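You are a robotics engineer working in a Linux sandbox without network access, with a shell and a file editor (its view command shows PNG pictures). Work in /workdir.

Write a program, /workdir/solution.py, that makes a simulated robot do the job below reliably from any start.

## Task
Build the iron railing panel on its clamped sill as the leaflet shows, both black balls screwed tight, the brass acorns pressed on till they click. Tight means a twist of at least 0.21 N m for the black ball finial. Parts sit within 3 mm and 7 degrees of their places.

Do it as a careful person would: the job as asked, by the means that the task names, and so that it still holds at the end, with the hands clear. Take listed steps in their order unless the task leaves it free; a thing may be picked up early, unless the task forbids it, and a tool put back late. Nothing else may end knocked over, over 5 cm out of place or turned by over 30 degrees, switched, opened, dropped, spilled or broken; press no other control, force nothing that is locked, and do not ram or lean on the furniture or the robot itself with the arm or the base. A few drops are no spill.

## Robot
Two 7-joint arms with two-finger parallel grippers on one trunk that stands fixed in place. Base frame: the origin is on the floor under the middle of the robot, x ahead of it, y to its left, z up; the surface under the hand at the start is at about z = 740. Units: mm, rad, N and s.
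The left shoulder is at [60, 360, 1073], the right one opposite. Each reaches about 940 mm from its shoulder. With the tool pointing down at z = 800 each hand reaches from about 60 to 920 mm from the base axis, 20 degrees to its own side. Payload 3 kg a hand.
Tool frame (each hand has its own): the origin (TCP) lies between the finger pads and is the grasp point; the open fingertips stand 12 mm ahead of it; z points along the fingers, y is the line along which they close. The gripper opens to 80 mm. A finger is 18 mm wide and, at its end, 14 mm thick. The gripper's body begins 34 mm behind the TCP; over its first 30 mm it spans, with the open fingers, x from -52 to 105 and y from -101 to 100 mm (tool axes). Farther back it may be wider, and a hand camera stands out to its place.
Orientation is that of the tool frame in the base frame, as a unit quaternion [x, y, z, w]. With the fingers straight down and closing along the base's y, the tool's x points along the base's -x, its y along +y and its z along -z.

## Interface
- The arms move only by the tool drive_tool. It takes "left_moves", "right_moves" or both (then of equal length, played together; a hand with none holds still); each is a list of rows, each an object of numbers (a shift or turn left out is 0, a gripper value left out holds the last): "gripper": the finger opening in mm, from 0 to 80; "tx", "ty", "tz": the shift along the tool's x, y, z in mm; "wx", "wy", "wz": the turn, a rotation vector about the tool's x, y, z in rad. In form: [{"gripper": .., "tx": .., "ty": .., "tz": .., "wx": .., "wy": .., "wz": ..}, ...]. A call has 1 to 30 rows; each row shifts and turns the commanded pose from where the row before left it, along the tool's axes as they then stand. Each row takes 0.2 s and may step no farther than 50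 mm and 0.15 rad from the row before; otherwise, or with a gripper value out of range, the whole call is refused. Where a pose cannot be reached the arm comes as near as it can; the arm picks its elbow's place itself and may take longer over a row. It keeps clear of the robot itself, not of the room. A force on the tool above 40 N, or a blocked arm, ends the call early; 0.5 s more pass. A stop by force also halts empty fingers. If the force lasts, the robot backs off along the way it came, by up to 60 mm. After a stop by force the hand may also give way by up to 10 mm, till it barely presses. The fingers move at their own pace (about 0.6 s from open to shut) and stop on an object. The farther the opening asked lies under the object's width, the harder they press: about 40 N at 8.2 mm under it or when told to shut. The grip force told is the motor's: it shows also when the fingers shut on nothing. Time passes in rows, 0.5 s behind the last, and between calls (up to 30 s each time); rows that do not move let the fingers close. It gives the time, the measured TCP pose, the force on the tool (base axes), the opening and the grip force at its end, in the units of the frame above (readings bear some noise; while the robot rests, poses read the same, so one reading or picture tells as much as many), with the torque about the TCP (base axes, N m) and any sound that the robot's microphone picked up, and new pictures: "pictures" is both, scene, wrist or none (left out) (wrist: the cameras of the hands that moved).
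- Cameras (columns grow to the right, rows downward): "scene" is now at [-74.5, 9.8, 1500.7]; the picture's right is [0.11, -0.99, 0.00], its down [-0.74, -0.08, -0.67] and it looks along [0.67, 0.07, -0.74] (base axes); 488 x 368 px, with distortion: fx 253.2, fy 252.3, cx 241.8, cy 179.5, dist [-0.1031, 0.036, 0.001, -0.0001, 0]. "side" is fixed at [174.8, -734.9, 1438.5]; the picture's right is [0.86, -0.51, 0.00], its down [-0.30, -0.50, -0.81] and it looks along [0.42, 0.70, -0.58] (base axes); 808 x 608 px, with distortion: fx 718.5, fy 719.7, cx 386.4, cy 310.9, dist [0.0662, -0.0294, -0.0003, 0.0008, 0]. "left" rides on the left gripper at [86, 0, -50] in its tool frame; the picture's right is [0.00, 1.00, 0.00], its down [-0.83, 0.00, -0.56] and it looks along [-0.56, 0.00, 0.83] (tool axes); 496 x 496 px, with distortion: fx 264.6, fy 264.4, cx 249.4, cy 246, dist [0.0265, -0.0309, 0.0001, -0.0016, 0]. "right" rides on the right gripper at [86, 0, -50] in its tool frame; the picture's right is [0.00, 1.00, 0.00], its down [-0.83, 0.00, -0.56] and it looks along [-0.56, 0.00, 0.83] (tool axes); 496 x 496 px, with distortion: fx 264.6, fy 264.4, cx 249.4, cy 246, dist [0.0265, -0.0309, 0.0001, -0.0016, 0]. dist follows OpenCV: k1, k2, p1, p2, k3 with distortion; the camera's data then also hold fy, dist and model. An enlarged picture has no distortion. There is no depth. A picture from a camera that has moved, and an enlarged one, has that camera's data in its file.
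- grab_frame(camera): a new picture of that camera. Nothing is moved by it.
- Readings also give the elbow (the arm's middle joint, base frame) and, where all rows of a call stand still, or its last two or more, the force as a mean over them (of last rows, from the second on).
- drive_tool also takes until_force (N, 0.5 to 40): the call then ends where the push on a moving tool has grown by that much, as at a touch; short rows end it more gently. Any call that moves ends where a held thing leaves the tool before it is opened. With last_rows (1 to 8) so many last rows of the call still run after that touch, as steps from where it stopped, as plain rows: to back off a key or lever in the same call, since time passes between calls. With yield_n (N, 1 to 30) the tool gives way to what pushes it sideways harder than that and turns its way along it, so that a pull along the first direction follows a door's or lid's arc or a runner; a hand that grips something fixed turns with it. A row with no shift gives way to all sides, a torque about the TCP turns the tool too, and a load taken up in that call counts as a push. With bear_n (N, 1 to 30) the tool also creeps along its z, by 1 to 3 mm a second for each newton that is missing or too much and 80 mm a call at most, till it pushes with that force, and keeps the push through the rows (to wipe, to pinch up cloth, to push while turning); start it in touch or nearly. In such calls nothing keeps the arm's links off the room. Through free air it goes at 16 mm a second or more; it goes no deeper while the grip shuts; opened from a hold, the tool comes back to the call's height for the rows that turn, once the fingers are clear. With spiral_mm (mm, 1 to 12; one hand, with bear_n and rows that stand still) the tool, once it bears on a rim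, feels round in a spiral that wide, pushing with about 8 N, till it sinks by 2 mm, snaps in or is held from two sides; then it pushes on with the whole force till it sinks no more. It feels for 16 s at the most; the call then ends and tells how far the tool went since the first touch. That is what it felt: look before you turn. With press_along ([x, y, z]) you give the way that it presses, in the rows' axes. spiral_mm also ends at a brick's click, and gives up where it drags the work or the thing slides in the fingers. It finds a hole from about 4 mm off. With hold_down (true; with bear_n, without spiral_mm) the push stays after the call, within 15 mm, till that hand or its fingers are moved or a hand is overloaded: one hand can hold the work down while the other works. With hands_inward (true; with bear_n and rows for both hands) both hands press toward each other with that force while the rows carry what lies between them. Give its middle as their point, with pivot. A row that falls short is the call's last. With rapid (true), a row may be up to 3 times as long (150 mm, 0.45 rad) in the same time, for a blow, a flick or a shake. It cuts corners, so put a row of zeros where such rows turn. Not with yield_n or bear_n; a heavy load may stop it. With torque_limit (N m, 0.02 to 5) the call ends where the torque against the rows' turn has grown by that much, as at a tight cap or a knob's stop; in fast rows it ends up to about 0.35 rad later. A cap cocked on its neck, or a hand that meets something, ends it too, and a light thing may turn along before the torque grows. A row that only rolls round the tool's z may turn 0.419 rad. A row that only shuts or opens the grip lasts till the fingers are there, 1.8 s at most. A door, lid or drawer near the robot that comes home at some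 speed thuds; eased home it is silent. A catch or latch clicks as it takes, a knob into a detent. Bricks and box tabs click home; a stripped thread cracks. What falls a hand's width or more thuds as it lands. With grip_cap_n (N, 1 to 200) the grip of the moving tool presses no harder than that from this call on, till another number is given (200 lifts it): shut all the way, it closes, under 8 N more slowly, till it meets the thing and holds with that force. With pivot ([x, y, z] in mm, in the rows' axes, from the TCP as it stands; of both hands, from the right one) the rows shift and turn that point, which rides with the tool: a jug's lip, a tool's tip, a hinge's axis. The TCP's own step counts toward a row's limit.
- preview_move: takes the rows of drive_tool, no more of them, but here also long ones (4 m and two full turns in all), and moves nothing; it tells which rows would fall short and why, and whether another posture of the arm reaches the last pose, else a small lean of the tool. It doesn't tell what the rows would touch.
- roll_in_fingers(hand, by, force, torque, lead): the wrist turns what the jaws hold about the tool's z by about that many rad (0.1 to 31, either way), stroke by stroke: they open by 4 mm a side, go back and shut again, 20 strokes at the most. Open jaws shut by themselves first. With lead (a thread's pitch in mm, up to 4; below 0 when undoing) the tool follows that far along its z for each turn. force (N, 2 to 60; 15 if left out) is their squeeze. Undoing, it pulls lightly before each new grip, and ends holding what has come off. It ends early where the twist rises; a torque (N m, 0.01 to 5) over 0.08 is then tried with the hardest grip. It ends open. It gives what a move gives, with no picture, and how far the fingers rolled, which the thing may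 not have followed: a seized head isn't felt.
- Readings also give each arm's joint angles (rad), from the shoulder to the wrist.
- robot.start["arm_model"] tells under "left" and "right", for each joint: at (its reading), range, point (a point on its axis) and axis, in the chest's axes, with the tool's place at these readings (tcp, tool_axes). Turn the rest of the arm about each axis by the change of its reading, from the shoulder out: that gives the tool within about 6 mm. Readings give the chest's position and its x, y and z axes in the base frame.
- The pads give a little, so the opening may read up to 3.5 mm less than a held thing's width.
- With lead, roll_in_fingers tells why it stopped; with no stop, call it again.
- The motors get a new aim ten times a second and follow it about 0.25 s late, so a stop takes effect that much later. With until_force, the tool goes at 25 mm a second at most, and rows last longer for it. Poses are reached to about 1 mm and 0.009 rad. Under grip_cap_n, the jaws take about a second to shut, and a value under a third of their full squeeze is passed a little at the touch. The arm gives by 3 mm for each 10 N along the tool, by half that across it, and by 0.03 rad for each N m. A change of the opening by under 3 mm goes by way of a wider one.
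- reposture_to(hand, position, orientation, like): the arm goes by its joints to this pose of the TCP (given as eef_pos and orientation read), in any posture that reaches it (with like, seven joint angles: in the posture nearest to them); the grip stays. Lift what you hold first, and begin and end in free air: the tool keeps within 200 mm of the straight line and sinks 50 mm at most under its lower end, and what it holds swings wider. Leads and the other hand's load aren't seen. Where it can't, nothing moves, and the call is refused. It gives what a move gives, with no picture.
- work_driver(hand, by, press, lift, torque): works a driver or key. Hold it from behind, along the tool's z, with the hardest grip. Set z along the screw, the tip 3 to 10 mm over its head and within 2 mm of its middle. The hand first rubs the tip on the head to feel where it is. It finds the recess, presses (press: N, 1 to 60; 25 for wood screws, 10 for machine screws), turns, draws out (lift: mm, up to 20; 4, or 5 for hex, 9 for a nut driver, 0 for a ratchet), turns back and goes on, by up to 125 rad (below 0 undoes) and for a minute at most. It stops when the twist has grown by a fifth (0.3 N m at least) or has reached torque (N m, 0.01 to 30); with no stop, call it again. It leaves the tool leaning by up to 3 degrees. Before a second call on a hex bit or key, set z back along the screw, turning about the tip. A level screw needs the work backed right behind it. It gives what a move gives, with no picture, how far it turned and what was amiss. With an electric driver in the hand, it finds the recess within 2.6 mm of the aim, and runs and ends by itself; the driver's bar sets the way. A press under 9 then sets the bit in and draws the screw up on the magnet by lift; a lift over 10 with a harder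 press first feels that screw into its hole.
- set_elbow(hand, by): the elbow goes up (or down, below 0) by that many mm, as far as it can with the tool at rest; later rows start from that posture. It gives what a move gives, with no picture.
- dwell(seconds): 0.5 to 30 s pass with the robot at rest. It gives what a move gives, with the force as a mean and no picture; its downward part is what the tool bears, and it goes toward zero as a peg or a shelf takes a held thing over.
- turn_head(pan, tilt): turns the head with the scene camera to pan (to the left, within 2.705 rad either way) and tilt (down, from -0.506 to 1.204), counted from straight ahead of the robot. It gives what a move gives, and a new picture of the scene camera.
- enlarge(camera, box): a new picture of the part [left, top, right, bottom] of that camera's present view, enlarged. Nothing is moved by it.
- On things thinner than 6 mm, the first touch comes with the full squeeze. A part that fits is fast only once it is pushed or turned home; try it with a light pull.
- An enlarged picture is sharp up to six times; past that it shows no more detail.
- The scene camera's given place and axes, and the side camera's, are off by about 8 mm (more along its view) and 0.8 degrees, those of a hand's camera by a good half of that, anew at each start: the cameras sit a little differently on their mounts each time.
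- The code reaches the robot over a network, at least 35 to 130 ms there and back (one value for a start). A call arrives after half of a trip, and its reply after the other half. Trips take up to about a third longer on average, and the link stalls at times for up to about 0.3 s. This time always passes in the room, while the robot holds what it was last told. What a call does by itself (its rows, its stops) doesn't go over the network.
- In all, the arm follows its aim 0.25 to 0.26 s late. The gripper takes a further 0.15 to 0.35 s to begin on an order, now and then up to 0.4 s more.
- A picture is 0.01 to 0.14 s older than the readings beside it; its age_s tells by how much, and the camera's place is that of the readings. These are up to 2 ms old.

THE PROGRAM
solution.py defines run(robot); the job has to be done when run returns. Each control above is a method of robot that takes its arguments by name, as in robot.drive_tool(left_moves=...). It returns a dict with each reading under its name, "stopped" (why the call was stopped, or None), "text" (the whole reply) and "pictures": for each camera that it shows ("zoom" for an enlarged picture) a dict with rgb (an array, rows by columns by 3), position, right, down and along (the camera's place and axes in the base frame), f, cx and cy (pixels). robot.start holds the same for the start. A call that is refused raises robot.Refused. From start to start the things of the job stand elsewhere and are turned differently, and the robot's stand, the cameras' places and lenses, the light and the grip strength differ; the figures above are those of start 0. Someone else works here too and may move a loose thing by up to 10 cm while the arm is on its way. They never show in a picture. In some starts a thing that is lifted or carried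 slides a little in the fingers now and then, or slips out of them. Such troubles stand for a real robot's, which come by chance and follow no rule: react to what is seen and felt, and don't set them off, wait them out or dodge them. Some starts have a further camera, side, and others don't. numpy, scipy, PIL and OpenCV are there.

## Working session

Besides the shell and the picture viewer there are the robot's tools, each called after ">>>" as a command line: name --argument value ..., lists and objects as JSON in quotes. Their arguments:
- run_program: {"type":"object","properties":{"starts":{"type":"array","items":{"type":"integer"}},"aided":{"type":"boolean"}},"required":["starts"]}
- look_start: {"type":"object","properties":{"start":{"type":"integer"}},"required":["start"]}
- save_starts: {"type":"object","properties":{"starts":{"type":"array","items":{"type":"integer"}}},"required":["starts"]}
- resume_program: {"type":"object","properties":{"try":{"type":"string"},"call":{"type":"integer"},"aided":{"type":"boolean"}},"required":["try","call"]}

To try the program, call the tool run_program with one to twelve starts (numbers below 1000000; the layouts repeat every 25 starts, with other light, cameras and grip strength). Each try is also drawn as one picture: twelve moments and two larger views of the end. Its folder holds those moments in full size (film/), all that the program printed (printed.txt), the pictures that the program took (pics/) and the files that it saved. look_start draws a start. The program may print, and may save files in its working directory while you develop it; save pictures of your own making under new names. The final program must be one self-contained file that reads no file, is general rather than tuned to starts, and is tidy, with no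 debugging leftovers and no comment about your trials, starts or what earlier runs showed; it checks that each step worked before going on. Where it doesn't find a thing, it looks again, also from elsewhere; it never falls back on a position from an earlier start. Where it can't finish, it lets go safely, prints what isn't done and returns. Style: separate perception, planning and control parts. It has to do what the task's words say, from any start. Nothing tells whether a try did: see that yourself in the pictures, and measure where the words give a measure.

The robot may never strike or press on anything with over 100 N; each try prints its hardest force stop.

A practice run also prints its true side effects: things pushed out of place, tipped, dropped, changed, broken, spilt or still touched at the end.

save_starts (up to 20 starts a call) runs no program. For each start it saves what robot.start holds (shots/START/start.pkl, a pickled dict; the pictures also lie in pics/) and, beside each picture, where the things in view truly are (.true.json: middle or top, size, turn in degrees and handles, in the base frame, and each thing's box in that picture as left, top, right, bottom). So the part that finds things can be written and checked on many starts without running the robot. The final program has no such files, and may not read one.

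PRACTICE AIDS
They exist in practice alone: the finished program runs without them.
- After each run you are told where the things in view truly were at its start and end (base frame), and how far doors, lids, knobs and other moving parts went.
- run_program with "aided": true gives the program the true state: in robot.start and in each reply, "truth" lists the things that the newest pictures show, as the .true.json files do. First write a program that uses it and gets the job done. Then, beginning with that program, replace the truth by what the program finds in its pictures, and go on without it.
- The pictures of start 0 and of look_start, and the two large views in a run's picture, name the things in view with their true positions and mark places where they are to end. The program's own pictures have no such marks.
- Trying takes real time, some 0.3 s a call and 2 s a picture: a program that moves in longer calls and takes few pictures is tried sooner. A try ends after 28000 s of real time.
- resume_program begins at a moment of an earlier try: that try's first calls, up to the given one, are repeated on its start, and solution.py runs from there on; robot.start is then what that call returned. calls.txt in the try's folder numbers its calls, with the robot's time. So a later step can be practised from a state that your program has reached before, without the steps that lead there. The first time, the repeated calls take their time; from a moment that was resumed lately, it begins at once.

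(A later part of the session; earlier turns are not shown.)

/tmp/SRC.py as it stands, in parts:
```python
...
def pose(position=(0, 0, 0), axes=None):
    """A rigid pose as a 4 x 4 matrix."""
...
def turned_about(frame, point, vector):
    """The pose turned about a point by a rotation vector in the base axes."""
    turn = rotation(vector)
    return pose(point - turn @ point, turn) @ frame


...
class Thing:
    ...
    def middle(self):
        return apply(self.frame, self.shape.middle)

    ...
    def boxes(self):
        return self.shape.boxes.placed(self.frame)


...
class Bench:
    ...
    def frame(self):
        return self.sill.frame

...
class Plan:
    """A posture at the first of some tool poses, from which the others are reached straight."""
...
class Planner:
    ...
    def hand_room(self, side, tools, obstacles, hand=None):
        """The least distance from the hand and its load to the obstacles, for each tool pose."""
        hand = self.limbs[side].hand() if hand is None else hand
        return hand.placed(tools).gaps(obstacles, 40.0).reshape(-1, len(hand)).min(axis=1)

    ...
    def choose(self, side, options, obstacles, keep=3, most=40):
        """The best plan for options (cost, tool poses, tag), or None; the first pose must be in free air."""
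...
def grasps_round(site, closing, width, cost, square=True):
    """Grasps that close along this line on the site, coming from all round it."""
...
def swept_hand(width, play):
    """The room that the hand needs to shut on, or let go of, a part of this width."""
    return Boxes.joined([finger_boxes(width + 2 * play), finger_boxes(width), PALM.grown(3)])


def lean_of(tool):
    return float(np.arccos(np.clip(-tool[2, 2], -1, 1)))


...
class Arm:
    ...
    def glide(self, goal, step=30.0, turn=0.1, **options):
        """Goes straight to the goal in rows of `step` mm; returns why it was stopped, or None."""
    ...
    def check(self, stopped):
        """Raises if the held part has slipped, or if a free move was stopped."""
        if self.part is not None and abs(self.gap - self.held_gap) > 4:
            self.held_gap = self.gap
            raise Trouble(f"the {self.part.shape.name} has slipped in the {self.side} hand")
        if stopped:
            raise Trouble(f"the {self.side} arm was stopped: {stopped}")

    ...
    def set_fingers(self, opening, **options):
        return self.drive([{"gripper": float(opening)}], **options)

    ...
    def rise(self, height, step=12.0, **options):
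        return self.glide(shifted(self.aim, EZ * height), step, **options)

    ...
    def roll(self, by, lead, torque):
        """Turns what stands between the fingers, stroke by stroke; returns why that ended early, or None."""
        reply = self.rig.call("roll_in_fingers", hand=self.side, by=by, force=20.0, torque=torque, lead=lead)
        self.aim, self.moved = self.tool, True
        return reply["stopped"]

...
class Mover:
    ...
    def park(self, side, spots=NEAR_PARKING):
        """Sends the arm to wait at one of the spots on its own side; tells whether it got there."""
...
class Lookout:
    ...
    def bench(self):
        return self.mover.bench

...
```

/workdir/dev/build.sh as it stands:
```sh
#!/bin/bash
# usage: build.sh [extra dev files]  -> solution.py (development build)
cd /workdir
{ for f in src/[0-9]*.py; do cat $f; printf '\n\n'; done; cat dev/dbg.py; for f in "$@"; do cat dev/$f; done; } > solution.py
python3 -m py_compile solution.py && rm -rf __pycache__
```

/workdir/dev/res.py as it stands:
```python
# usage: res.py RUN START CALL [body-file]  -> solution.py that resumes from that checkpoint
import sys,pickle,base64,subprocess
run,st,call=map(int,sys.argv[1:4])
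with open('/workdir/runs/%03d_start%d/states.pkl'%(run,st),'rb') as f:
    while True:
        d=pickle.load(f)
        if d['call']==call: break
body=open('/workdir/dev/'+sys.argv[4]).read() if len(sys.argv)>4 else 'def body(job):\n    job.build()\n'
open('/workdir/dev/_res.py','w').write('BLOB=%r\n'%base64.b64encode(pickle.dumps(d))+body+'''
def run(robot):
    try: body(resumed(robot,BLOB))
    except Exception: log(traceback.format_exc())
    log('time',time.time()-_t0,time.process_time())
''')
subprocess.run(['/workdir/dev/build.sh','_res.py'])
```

```bash
cd /workdir; sed -e "s/'plain end', \[[^]]*\]/post/; s/'black bal', /ball /" runs/016_start4/out.txt | cut -c1-190
```

```text
begin tz 0.020 F [0.8, 0.9, -0.1] spin -1.235 z 937.5 gap 44.7 None (post, -97.0, 0) (ball [565.0, -230.0, 932.0], 173.0, 0)
gripped tz 0.010 F [-0.3, -1.6, -0.2] spin 0.366 z 937.8 gap 28.3 None (post, -97.0, 0) (ball [565.0, -229.0, 932.0], 173.0, 0)
back tz 0.029 F [0.5, -0.7, 0.5] spin 0.462 z 937.8 gap 28.3 None (post, -97.0, 0) (ball [564.0, -229.0, 932.0], 179.0, 0)
back tz 0.029 F [0.0, -0.8, -0.3] spin 0.566 z 937.9 gap 28.3 None (post, -96.0, 0) (ball [565.0, -229.0, 932.0], -175.0, 0)
back tz 0.058 F [1.2, -1.4, 0.1] spin 0.664 z 937.9 gap 28.3 None (post, -96.0, 0) (ball [564.0, -230.0, 932.0], -170.0, 0)
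fwd tz -0.030 F [-0.2, -0.4, -0.1] spin 0.466 z 937.6 gap 28.3 None (post, -96.0, 0) (ball [565.0, -230.0, 932.0], 179.0, 0)
fwd tz -0.031 F [1.4, -1.1, -0.7] spin 0.267 z 937.6 gap 28.3 None (post, -96.0, 0) (ball [564.0, -229.0, 932.0], 168.0, 0)
fwd tz 0.020 F [1.9, -0.7, -0.3] spin 0.062 z 937.9 gap 28.3 None (post, -97.0, 0) (ball [564.0, -229.0, 932.0], 156.0, 0)
fwd tz 0.051 F [1.3, 0.7, 0.5] spin -0.136 z 937.7 gap 28.3 None (post, -97.0, 0) (ball [564.0, -230.0, 932.0], 144.0, 0)
fwd tz 0.054 F [1.2, 0.3, 0.3] spin -0.340 z 937.8 gap 28.3 None (post, -96.0, 0) (ball [565.0, -229.0, 932.0], 133.0, 0)
fwd tz -0.018 F [2.2, 0.8, 0.1] spin -0.534 z 937.7 gap 28.3 None (post, -97.0, 0) (ball [564.0, -229.0, 932.0], 122.0, 0)
fwd tz -0.046 F [1.8, 1.3, 0.5] spin -0.738 z 937.6 gap 28.3 None (post, -97.0, 0) (ball [565.0, -229.0, 931.0], 110.0, 0)
fwd tz 0.013 F [1.4, 1.6, 0.4] spin -0.938 z 937.6 gap 28.3 None (post, -97.0, 0) (ball [565.0, -229.0, 931.0], 99.0, 0)
fwd tz -0.018 F [1.6, 1.9, 0.6] spin -1.139 z 937.5 gap 28.3 None (post, -97.0, 0) (ball [565.0, -229.0, 931.0], 87.0, 0)
fwd tz -0.008 F [3.0, 0.1, -1.1] spin -1.337 z 937.5 gap 28.3 None (post, -97.0, 0) (ball [565.0, -229.0, 931.0], 76.0, 0)
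fwd tz -0.020 F [2.4, 0.6, 0.6] spin -1.534 z 937.4 gap 28.3 None (post, -97.0, 0) (ball [565.0, -229.0, 931.0], 65.0, 0)
fwd tz -0.071 F [0.6, -0.1, 0.2] spin -1.736 z 937.3 gap 28.3 None (post, -95.0, 0) (ball [564.0, -230.0, 931.0], 53.0, 0)
fwd tz -0.021 F [-0.4, -0.8, 0.0] spin -1.745 z 937.4 gap 28.3 None (post, -95.0, 0) (ball [564.0, -229.0, 931.0], 53.0, 0)
regripped tz -0.010 F [1.0, 1.5, -0.7] spin 0.611 z 937.6 gap 28.4 None (post, -95.0, 0) (ball [564.0, -229.0, 931.0], 53.0, 0)
fwd tz 0.003 F [0.2, 1.0, 2.0] spin 0.407 z 937.5 gap 28.4 None (post, -95.0, 0) (ball [565.0, -229.0, 931.0], 41.0, 0)
fwd tz 0.051 F [1.6, 1.2, 0.1] spin 0.206 z 937.5 gap 28.4 None (post, -95.0, 0) (ball [564.0, -229.0, 931.0], 30.0, 0)
fwd tz -0.017 F [-0.2, 2.8, -0.2] spin 0.008 z 937.5 gap 28.4 None (post, -95.0, 0) (ball [564.0, -229.0, 931.0], 18.0, 0)
fwd tz -0.018 F [0.6, 1.1, 0.2] spin -0.190 z 937.3 gap 28.4 None (post, -95.0, 0) (ball [564.0, -229.0, 931.0], 7.0, 0)
fwd tz 0.023 F [1.8, 1.7, 0.8] spin -0.388 z 937.3 gap 28.4 None (post, -95.0, 0) (ball [564.0, -229.0, 931.0], -4.0, 0)
fwd tz -0.039 F [0.6, 0.3, 0.2] spin -0.555 z 937.3 gap 28.4 stopped in row 2 (left hand): the torque grew by the amount asked; the commanded pose is now the measured one (post, -95.0, 0) (b
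tight tz 0.040 F [-1.0, -1.0, -0.2] spin -0.570 z 937.3 gap 28.4 None (post, -95.0, 0) (ball [565.0, -229.0, 931.0], -15.0, 0)
tight tz 0.030 F [1.6, -0.4, 0.4] spin -0.593 z 937.3 gap 28.4 None (post, -95.0, 0) (ball [565.0, -229.0, 931.0], -16.0, 0)
tight tz 0.020 F [0.6, 0.1, 0.7] spin -0.611 z 937.3 gap 28.4 None (post, -95.0, 0) (ball [565.0, -230.0, 931.0], -17.0, 0)
tight tz 0.000 F [0.3, -1.4, -0.4] spin -0.630 z 937.3 gap 28.4 None (post, -95.0, 0) (ball [565.0, -230.0, 931.0], -18.0, 0)
tight tz 0.040 F [0.3, -0.6, 1.1] spin -0.654 z 937.3 gap 28.4 None (post, -95.0, 0) (ball [565.0, -230.0, 931.0], -20.0, 0)
tight tz -0.020 F [-0.1, 0.3, -0.2] spin -0.671 z 937.3 gap 28.4 None (post, -96.0, 0) (ball [565.0, -230.0, 931.0], -21.0, 0)
tight tz 0.042 F [0.8, 0.0, -0.6] spin -0.692 z 937.3 gap 28.4 None (post, -96.0, 0) (ball [565.0, -230.0, 931.0], -22.0, 0)
tight tz 0.021 F [0.1, -0.7, -0.5] spin -0.709 z 937.2 gap 28.4 None (post, -96.0, 0) (ball [565.0, -230.0, 931.0], -23.0, 0)
tight tz 0.060 F [1.2, -0.6, 0.0] spin -0.730 z 937.3 gap 28.4 None (post, -96.0, 0) (ball [565.0, -230.0, 931.0], -24.0, 0)
tight tz 0.070 F [0.3, -0.9, 0.1] spin -0.752 z 937.2 gap 28.4 None (post, -96.0, 0) (ball [565.0, -230.0, 931.0], -25.0, 0)
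tight tz 0.050 F [-0.1, -1.4, -0.5] spin -0.771 z 937.2 gap 28.4 None (post, -96.0, 0) (ball [565.0, -230.0, 931.0], -26.0, 0)
tight tz 0.040 F [0.7, -2.5, -0.3] spin -0.790 z 937.2 gap 28.4 None (post, -96.0, 0) (ball [565.0, -230.0, 931.0], -27.0, 0)
tight tz 0.060 F [0.3, -0.7, -0.3] spin -0.812 z 937.2 gap 28.4 None (post, -96.0, 0) (ball [565.0, -230.0, 931.0], -29.0, 0)
tight tz 0.061 F [-0.2, -1.4, 0.2] spin -0.827 z 937.2 gap 28.4 None (post, -96.0, 0) (ball [565.0, -230.0, 931.0], -30.0, 0)
tight tz 0.110 F [0.3, -2.7, -1.8] spin -0.854 z 937.2 gap 28.4 None (post, -96.0, 0) (ball [565.0, -230.0, 931.0], -31.0, 0)
tight tz 0.062 F [0.3, -0.9, -0.8] spin -0.869 z 937.2 gap 28.4 None (post, -96.0, 0) (ball [565.0, -230.0, 931.0], -32.0, 0)
tight tz 0.093 F [1.2, -0.8, -0.2] spin -0.889 z 937.2 gap 28.4 None (post, -96.0, 0) (ball [565.0, -230.0, 931.0], -33.0, 0)
tight tz 0.111 F [0.3, -1.4, -0.6] spin -0.907 z 937.2 gap 28.4 None (post, -96.0, 0) (ball [564.0, -230.0, 931.0], -34.0, 0)
tight tz 0.151 F [0.6, 0.8, 0.3] spin -0.934 z 937.2 gap 28.4 None (post, -96.0, 0) (ball [564.0, -230.0, 931.0], -36.0, 0)
tight tz 0.141 F [0.5, -0.1, -0.2] spin -0.947 z 937.2 gap 28.4 None (post, -96.0, 0) (ball [564.0, -230.0, 931.0], -36.0, 0)
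tight tz 0.140 F [0.2, -0.4, -0.4] spin -0.972 z 937.2 gap 28.4 None (post, -96.0, 0) (ball [565.0, -230.0, 931.0], -38.0, 0)
tight tz 0.192 F [0.3, -1.4, 0.2] spin -0.988 z 937.2 gap 28.4 None (post, -96.0, 0) (ball [565.0, -230.0, 931.0], -39.0, 0)
tight tz 0.223 F [-0.1, -2.5, -0.6] spin -1.009 z 937.2 gap 28.4 None (post, -96.0, 0) (ball [564.0, -230.0, 931.0], -40.0, 0)
tight tz 0.201 F [0.3, -0.6, -0.7] spin -1.029 z 937.2 gap 28.4 None (post, -96.0, 0) (ball [565.0, -230.0, 931.0], -41.0, 0)
tight tz 0.190 F [0.0, -0.2, 0.5] spin -1.043 z 937.2 gap 28.4 None (post, -96.0, 0) (ball [565.0, -230.0, 931.0], -42.0, 0)
undo tz 0.031 F [0.4, -0.5, -0.3] spin -1.036 z 937.2 gap 28.4 None (post, -96.0, 0) (ball [565.0, -230.0, 931.0], -41.0, 0)
undo tz -0.100 F [1.3, -0.6, 1.2] spin -1.022 z 937.2 gap 28.4 None (post, -95.0, 0) (ball [565.0, -230.0, 931.0], -40.0, 0)
undo tz -0.160 F [0.9, -0.6, 0.2] spin -1.001 z 937.2 gap 28.4 None (post, -95.0, 0) (ball [565.0, -230.0, 931.0], -39.0, 0)
undo tz -0.120 F [-0.3, -0.3, 3.1] spin -0.977 z 937.2 gap 28.4 None (post, -95.0, 0) (ball [565.0, -230.0, 931.0], -38.0, 0)
undo tz -0.129 F [1.1, -0.3, 0.2] spin -0.962 z 937.2 gap 28.4 None (post, -95.0, 0) (ball [565.0, -230.0, 931.0], -37.0, 0)
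undo tz -0.190 F [0.8, -0.1, 2.3] spin -0.938 z 937.2 gap 28.4 None (post, -95.0, 0) (ball [565.0, -230.0, 931.0], -36.0, 0)
undo tz -0.190 F [0.6, -1.3, 0.8] spin -0.920 z 937.2 gap 28.4 None (post, -95.0, 0) (ball [565.0, -230.0, 931.0], -35.0, 0)
undo tz -0.130 F [0.5, -1.0, 0.5] spin -0.900 z 937.2 gap 28.4 None (post, -95.0, 0) (ball [565.0, -230.0, 931.0], -34.0, 0)
undo tz -0.120 F [0.3, -0.3, -0.3] spin -0.880 z 937.2 gap 28.4 None (post, -95.0, 0) (ball [565.0, -230.0, 931.0], -32.0, 0)
undo tz -0.059 F [0.8, -0.8, -0.2] spin -0.862 z 937.2 gap 28.4 None (post, -95.0, 0) (ball [564.0, -230.0, 931.0], -31.0, 0)
undo tz -0.059 F [0.8, -0.2, 0.1] spin -0.836 z 937.3 gap 28.4 None (post, -95.0, 0) (ball [564.0, -230.0, 931.0], -30.0, 0)
undo tz -0.030 F [0.7, -0.5, 0.3] spin -0.821 z 937.2 gap 28.4 None (post, -95.0, 0) (ball [564.0, -230.0, 931.0], -29.0, 0)
undo tz -0.070 F [0.2, 0.1, -0.1] spin -0.799 z 937.2 gap 28.4 None (post, -95.0, 0) (ball [565.0, -230.0, 931.0], -28.0, 0)
undo tz -0.020 F [0.4, -1.0, 1.2] spin -0.780 z 937.2 gap 28.4 None (post, -95.0, 0) (ball [564.0, -230.0, 931.0], -27.0, 0)
undo tz -0.050 F [1.3, -0.3, 0.0] spin -0.756 z 937.2 gap 28.4 None (post, -95.0, 0) (ball [565.0, -230.0, 931.0], -25.0, 0)
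undo tz -0.020 F [0.0, -0.5, -0.1] spin -0.732 z 937.2 gap 28.4 None (post, -95.0, 0) (ball [565.0, -230.0, 931.0], -24.0, 0)
```

```bash
cd /workdir; cat > dev/b3.py <<'E'
def truth(job,tag,arm=None):
    t=[]
    for cam in ('scene','right','left'):
        t=job.rig.robot.grab_frame(camera=cam).get('truth') or []
        t=[(x['name'][:5],x['centre'],x['yaw'],x['tilt']) for x in t if ('post' in x['name'] or 'ball' in x['name']) and x['centre'][1]<-200 and x['centre'][2]>800]
        if len(t)==2: break
    log(tag,t,*((arm.force,arm.torque,arm.gap) if arm else ()))
def side_plan(job,post,sides=SIDES):
    pl=job.mover.planner;bench=job.bench
    grasps=[g for z in (100,85) for line in (EX,EY) for g in grasps_round((0,0,z),line,16,0.0)[::len(PAD_SPOTS)]]
    obstacles=bench.obstacles([post]);options=[]
    hand=swept_hand(16,7)
    for g in grasps:
        tool=post.frame@g.hold
        if not 0.8<lean_of(tool)<1.6: continue
        tools=np.array([tool@pose((0,0,-d)) for d in range(0,71,10)])
        if pl.hand_room(None,tools,obstacles,hand).min()>2 and pl.hand_room(None,tools[:1],post.boxes(),PALM)[0]>3:
            options.append((lean_of(tool),[tools[-1],tool],None))
    log('options',len(options))
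    for s in sides: job.arms[s].limb.opening=30
    plans=[(p.cost,s,p) for s in sides if (p:=pl.choose(s,options,bench.obstacles()))]
    log([(c,s,lean_of(p.tools[1]),p.tools[1][:3,2]) for c,s,p in plans])
    return min(plans,key=lambda e:e[0])[1:]
def square(job,post,turns):
    side,plan=side_plan(job,post);arm=job.arms[side]
    arm.set_fingers(30)
    job.mover.go(side,plan)
    arm.check(arm.glide(plan.tools[1],10,until_force=10))
    truth(job,'round post',arm)
    arm.set_fingers(0);truth(job,'gripped',arm)
    for a in turns:
        arm.glide(turned_about(plan.tools[1],post.frame[:3,3],EZ*a),turn=0.02);truth(job,'turned %.2f'%a,arm)
    arm.set_fingers(30);truth(job,'opened',arm)
    arm.glide(plan.tools[0],15)
    job.mover.park(side)
def body(job):
    for a in job.arms.values(): a.aim=a.tool
    seat=[s for s in job.seats if s.shape is BALL][0]
    ball=min(job.bench.of(BALL,'loose'),key=lambda t:t.middle[1])
    ball.frame,ball.state,seat.part=seat.frame,'fitted',ball
    post=[s for s in job.seats if s.shape is POST][0].part
    L=job.arms['left'];top=L.aim
    L.rise(60);up=Plan(0,L.limb.joints,[L.aim,top])
    truth(job,'begin')
    square(job,post,[])
    L.set_fingers(44.5);job.mover.go('left',up);L.glide(top,10,until_force=10)
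    truth(job,'top')
    log(L.roll(31.0,THREAD_PITCH,0.3),job.rig.readings['fingers rolled']);truth(job,'rolled',L)
    L.rise(60)
    square(job,post,[0.03,0.06,0.09])
    truth(job,'end')
E
python3 dev/res.py 15 4 576 b3.py
```

```text
(no output)
```

>>> resume_program --try "015_start4" --call 607 --aided true

```text
start 4: the program ran to its end; ended at 1218 s after 45 calls; force stops 0; side effects: none; picture: runs/017_start4/film.png
truly, at the start (base frame, mm): twisted bar middle [605.0, 315.0, 835.0], turned -90.0 degrees; twisted bar middle [605.0, 255.0, 835.0], turned -90.0 degrees; twisted bar middle [605.0, 195.0, 835.0], turned -90.0 degrees; plain end post middle [505.0, 285.0, 834.0], turned -90.0 degrees; plain end post middle [505.0, 225.0, 834.0], turned -90.0 degrees; heart scroll middle [528.0, -223.0, 767.0], turned 68.0 degrees; heart scroll middle [471.0, -354.0, 748.0], turned -129.0 degrees; heart scroll middle [371.0, -271.0, 748.0], turned -177.0 degrees; heart scroll middle [683.0, -308.0, 748.0], turned 9.0 degrees; punched top rail middle [406.0, 2.0, 755.0], turned -94.0 degrees; black ball finial middle [645.0, 51.0, 759.0], turned -9.0 degrees; black ball finial middle [404.0, 333.0, 759.0], turned 57.0 degrees; brass acorn finial middle [517.0, -28.0, 761.0], turned -33.0 degrees; brass acorn finial middle [432.0, -517.0, 761.0], turned -34.0 degrees; brass acorn finial middle [473.0, -448.0, 761.0], turned -5.0 degrees; leaflet middle [862.0, -161.0, 873.0], turned -91.0 degrees
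truly, at the end (base frame, mm): twisted bar middle [565.0, -5.0, 836.0], turned -90.0 degrees; twisted bar middle [565.0, -80.0, 836.0], turned -90.0 degrees; twisted bar middle [565.0, -155.0, 836.0], turned -90.0 degrees; plain end post middle [566.0, -230.0, 835.0], turned -92.0 degrees; plain end post middle [565.0, 70.0, 835.0], turned -90.0 degrees; heart scroll middle [565.0, 32.0, 793.0], turned -91.0 degrees; heart scroll middle [565.0, -192.0, 793.0], turned -90.0 degrees; heart scroll middle [565.0, -117.0, 793.0], turned -90.0 degrees; heart scroll middle [565.0, -42.0, 793.0], turned 89.0 degrees; punched top rail middle [566.0, -80.0, 908.0], turned -90.0 degrees; black ball finial middle [567.0, -230.0, 931.0], turned -45.0 degrees; black ball finial middle [404.0, 333.0, 759.0], turned 57.0 degrees; brass acorn finial middle [800.0, 294.0, 761.0], turned -25.0 degrees; brass acorn finial middle [432.0, -517.0, 761.0], turned -34.0 degrees; brass acorn finial middle [473.0, -448.0, 761.0], turned -5.0 degrees
```

```bash
cd /workdir; cat runs/017_start4/out.txt | cut -c1-250
```

```text
begin [('plain', [565.0, -230.0, 835.0], -97.0, 0), ('black', [565.0, -230.0, 932.0], 173.0, 0)]
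options 12
[(np.float64(4.601110325459855), 'left', 1.3089969389957472, array([ 0.97, -0.  , -0.26])), (np.float64(2.9125402866269186), 'right', 1.3089969389957472, array([ 0.  ,  0.97, -0.26]))]
round post [('plain', [565.0, -230.0, 835.0], -97.0, 0), ('black', [565.0, -230.0, 932.0], 173.0, 0)] [-0.2  0.2  0.3] [ 0.03 -0.02 -0.02] 30.0
gripped [('plain', [565.0, -230.0, 835.0], -90.0, 0), ('black', [565.0, -229.0, 932.0], -179.0, 0)] [ 1.   0.1 -0.6] [ 0.07 -0.08 -0.05] 15.9
opened [('plain', [565.0, -230.0, 835.0], -90.0, 0), ('black', [565.0, -230.0, 932.0], -179.0, 0)] [-0.9 -0.1  0.1] [-0.01  0.    0.  ] 30.0
top [('plain', [565.0, -230.0, 835.0], -90.0, 0), ('black', [565.0, -230.0, 932.0], -179.0, 0)]
the twist at the wrist rose to the torque asked for 4.102
rolled [('plain', [565.0, -230.0, 835.0], -92.0, 0), ('black', [565.0, -230.0, 931.0], -46.0, 0)] [ 0.2  0.  -0.2] [-0.02  0.    0.01] 44.5
options 12
[(np.float64(4.331254032137104), 'left', 1.3089969389957472, array([ 0.97, -0.  , -0.26])), (np.float64(2.9128872220553794), 'right', 1.3089969389957472, array([ 0.  ,  0.97, -0.26]))]
round post [('plain', [565.0, -230.0, 835.0], -92.0, 0), ('black', [565.0, -230.0, 931.0], -46.0, 0)] [0.7 0.2 0.7] [ 0.01 -0.03 -0.01] 30.0
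gripped [('plain', [565.0, -230.0, 835.0], -90.0, 0), ('black', [565.0, -230.0, 931.0], -44.0, 0)] [0.5 0.  0.6] [ 0.09 -0.02 -0.11] 15.8
turned 0.03 [('plain', [565.0, -230.0, 835.0], -90.0, 0), ('black', [566.0, -230.0, 931.0], -43.0, 0)] [2.4 0.5 0.6] [ 0.    0.04 -0.61] 15.8
turned 0.06 [('plain', [566.0, -230.0, 835.0], -90.0, 0), ('black', [566.0, -230.0, 931.0], -43.0, 0)] [2.6 0.3 0.8] [ 0.02  0.01 -0.69] 16.1
turned 0.09 [('plain', [565.0, -230.0, 835.0], -90.0, 0), ('black', [566.0, -230.0, 931.0], -43.0, 0)] [4.  1.1 0.3] [-0.04 -0.08 -0.75] 16.5
opened [('plain', [566.0, -230.0, 835.0], -92.0, 0), ('black', [567.0, -230.0, 931.0], -45.0, 0)] [-0.2 -0.1  0. ] [ 0.02 -0.01 -0.03] 30.4
end [('plain', [566.0, -230.0, 835.0], -92.0, 0), ('black', [567.0, -230.0, 931.0], -45.0, 0)]
time 118.09487104415894 2.375348512
```

```bash
cd /workdir; cat dev/ed.py; cat src/30_views.py | sed -n '150,324p'
```

```text
def sub(path,*pairs):
    path='/workdir/src/'+path
    s=open(path).read()
    for a,b in pairs:
        assert a in s,(path,a)
        s=s.replace(a,b)
    open(path,'w').write(s)
def cut(path,a,b,new):
    path='/workdir/src/'+path
    s=open(path).read();i=s.index(a);j=s.index(b,i) if b else len(s)
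    open(path,'w').write(s[:i]+new+s[j:])
        length = np.linalg.norm(way, axis=1)
        bare = ray_hits(self.view.eye, way / length[:, None], self.screens) > length - 1.0
        return points[bare], normals[bare]


def sample(image, pixels):
    pixels = np.asarray(pixels, np.float32)
    rows = pixels.reshape(len(pixels), -1, 2)
    values = cv2.remap(image, rows[..., 0], rows[..., 1], cv2.INTER_LINEAR, borderMode=cv2.BORDER_CONSTANT)
    return values.reshape(pixels.shape[:-1])


def outline(view, shape, frame):
    """Points of the shape that lie on its outline in the view, and the outward normals there."""
    canvas = np.zeros((view.height * 2, view.width * 2), np.uint8)
    rings = view.paint(canvas, shape.pieces + shape.rough, frame, zoom=2)[:len(shape.pieces)]
    rings = [ring for ring in rings if len(ring) > 2]
    if not rings:
        return np.zeros((0, 3)), np.zeros((0, 2))
    first, last = np.vstack(rings), np.vstack([np.roll(ring, -1, axis=0) for ring in rings])
    way = view.project(apply(frame, last)) - view.project(apply(frame, first))
    length = np.linalg.norm(way, axis=1)
    spacing = max(2.5, view.scale(apply(frame, shape.middle)) * shape.reach / 45)
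    count = np.minimum(np.round(length / spacing + 0.15), 200).astype(int)
    edge = np.repeat(np.arange(len(first)), count)
    if not len(edge):
        return np.zeros((0, 3)), np.zeros((0, 2))
    share = (np.arange(len(edge)) - np.repeat(np.cumsum(count) - count, count) + 0.5) / count[edge]
    points = first[edge] + share[:, None] * (last - first)[edge]
    normals = (way[:, ::-1] * (1, -1) / np.maximum(length, 1e-9)[:, None])[edge]
    pixels = view.project(apply(frame, points))
    clear = np.ones(len(points), bool)
    for out in (1.3, 2.6):
        clear &= sample(canvas, (pixels + out * normals) * 2 + 0.5) < 100
    return points[clear], normals[clear]


def find_edges(sight, colour, pixels, normals, reach):
    """For outline points: how far outward the colour's border lies, and which of them can be seen."""
    steps = np.arange(-reach - 3, reach + 4)
    line = pixels[:, None] + steps[None, :, None] * normals[:, None]
    aside = normals[:, None, ::-1] * (1, -1)
    tone = np.clip(sight.view.tone(colour), -1.6, 4.0)
    profile = sum(sample(tone, line + k * aside) for k in (-1, 0, 1)) / 3
    open_line = sample(sight.open.astype(np.uint8) * 255, line) > 250
    seen = open_line[:, reach + 1:reach + 6].all(axis=1)
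    rise = (profile[:, 4:] - profile[:, :-4] + 1.5 * (profile[:, 3:-1] - profile[:, 1:-3])) / 2.5
    inner = rise[:, 1:-1]
    usable = open_line[:, 5:-1] & open_line[:, 3:-3] & (inner >= rise[:, 2:]) & (inner >= rise[:, :-2])
    usable &= np.minimum(profile[:, :-6], profile[:, 1:-5]) < 0.4
    weight = np.where(usable, np.sqrt(np.maximum(inner, 0)), 0) * np.exp(-0.5 * (steps[3:-3] / (reach + 1)) ** 2)
    best = weight.argmax(axis=1)
    index = np.arange(len(pixels))
    a, b, c = rise[index, best], rise[index, best + 1], rise[index, best + 2]
    offset = best - reach + np.clip(0.5 * (a - c) / np.minimum(a - 2 * b + c, -1e-6), -0.5, 0.5)
    return np.where(seen & (b > 0.3) & (weight[index, best] > 0), offset, np.nan), seen


@dataclass
class Fit:
    """A pose, the share of the outline that could be seen, and how well that agrees, from 0 to 1."""
    frame: np.ndarray
    seen: float
    match: float

    def good(self, match, seen=0.1):
        return self.match >= match and self.seen >= seen


def fit_outline(shape, frame, sights, freedom, farthest):
    """Moves the shape till its outlines lie on the colour's borders in all sights.

    `freedom` is a 6 x n matrix of the steps (shift and turn of the shape's middle, base axes)
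    by which the true pose may well differ from the given one. Borders are looked for up to
    `farthest` mm off at first."""
    centre = apply(frame, shape.middle)

    def posed(amounts):
        step = freedom @ amounts
        return shifted(turned_about(frame, centre, step[3:]), step[:3])

    amounts = np.zeros(freedom.shape[1])
    for reach in [1.2 * farthest, *np.geomspace(1.2 * farthest, 1.2, int(4 + np.log2(farthest))), 1.2]:
        here, found = posed(amounts), []
        for sight in sights:
            points, normals = sight.outline(shape, here)
            if not len(points):
                continue
            scale = sight.view.scale(centre)
            pixels = sight.view.project(apply(here, points))
            offset, _ = find_edges(sight, shape.colour, pixels, normals, int(max(2, reach * scale)))
            ok = np.isfinite(offset)
            found.append((sight.view, points[ok], normals[ok], (pixels * normals).sum(axis=1)[ok] + offset[ok],
                          max(0.6, 0.3 * reach * scale)))

        def misses(values):
            moved = posed(values)
            return np.concatenate([np.zeros(0)] + [((view.project(apply(moved, points)) * normals).sum(axis=1) - aims)
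                                                   / spread for view, points, normals, aims, spread in found])

        for _ in range(3):
            miss = misses(amounts)
            slope = np.column_stack([(misses(amounts + 1e-3 * e) - miss) / 1e-3 for e in np.eye(len(amounts))])
            weight = 0.3 / (1 + miss ** 2) ** 1.5
            amounts = amounts - np.linalg.solve(slope.T @ (weight[:, None] * slope) + np.eye(len(amounts)),
                                                slope.T @ (weight * miss) + amounts)
    return judge(shape, posed(amounts), sights)


def judge(shape, frame, sights):
    shares, agree, count = [], 0, 0
    for sight in sights:
        points, normals = sight.outline(shape, frame)
        if not len(points):
            continue
        slack = max(1.6, sight.view.scale(apply(frame, shape.middle)) * (0.7 + shape.reach / 300))
        offset, seen = find_edges(sight, shape.colour, sight.view.project(apply(frame, points)), normals,
                                  int(slack) + 1)
        shares.append(seen.mean())
        count += seen.sum()
        agree += np.nansum(1 / (1 + (offset / slack) ** 4))
    return Fit(frame, float(np.mean(shares or 0.0)), agree / max(count, 1))


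def freedom_of(shift, turn, axes=None):
    """Steps of so many mm along, and rad about, three axes."""
    axes = np.eye(3) if axes is None else axes
    steps = np.zeros((6, 6))
    steps[:3, :3] = axes * np.broadcast_to(shift, 3)
    steps[3:, 3:] = axes * np.broadcast_to(turn, 3)
    return steps


def without_spin(freedom, shape, frame):
    """The same steps less the turn about the part's long axis, of which its outline tells little."""
    if shape is SCROLL:
        return freedom
    axis = frame[:3, 1 if shape is RAIL else 2]
    return np.vstack([freedom[:3], freedom[3:] - np.outer(axis, axis @ freedom[3:])])


def match_templates(shape, poses, flats, pixel, half):
    """The best (score, pose) of these poses when shifted by up to `half` mm along flattened sights."""
    best = (-1.0, None)
    masked, rim = (0.0, 60 / pixel) if shape is LEAFLET else (-0.5, max(1.5, 2.0 / pixel))
    evidence = [np.where(flat.open, flat.evidence(shape.colour), masked).astype(np.float32) for flat in flats]
    anchor = apply(poses[0], shape.middle)
    for frame in poses:
        score = 0
        for flat, signs in zip(flats, evidence):
            template, corner = template_of(flat.view, shape, frame, rim)
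            spot = flat.view.project(np.r_[anchor[:2], flat.view.eye[2] - flat.view.lens[0] * pixel])
            origin = tuple(int(v) for v in np.round(spot - corner))
            score = score + cv2.filter2D(signs, -1, template, anchor=origin, borderType=cv2.BORDER_REPLICATE)
        score /= 2 * len(flats)
        row, column = (size // 2 for size in score.shape)
        span = int(half / pixel)
        _, peak, _, at = cv2.minMaxLoc(score[row - span:row + span + 1, column - span:column + span + 1])
        if peak > best[0]:
            best = (peak, shifted(frame, np.r_[(np.array(at) - span) * (pixel, -pixel), 0]))
    return best


def template_of(view, shape, frame, rim):
    """The shape's silhouette with a negative rim round it, and the pixel of its top left corner."""
    points = apply(frame, shape.points)
    foot = np.r_[apply(frame, shape.middle)[:2], points[:, 2].min()]
    pixels = view.project(np.vstack([points, foot, foot + EZ * 30, foot - EZ * 30]))
    corner = np.floor(pixels.min(axis=0) - 2 * rim - 2)
    width, height = (np.ceil(pixels.max(axis=0) + 2 * rim + 2) - corner).astype(int)
    small = View(np.zeros((height, width), np.uint8), view.frame, view.lens - np.r_[0, 0, corner])
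    inside = small.silhouette(shape, frame)
    away = cv2.distanceTransform((inside < 0.4).astype(np.uint8), cv2.DIST_L2, 3)
    around = ((away > 1.2) & (away <= 1.2 + rim)).astype(np.float32)
    return inside / inside.sum() - around / around.sum(), corner
```

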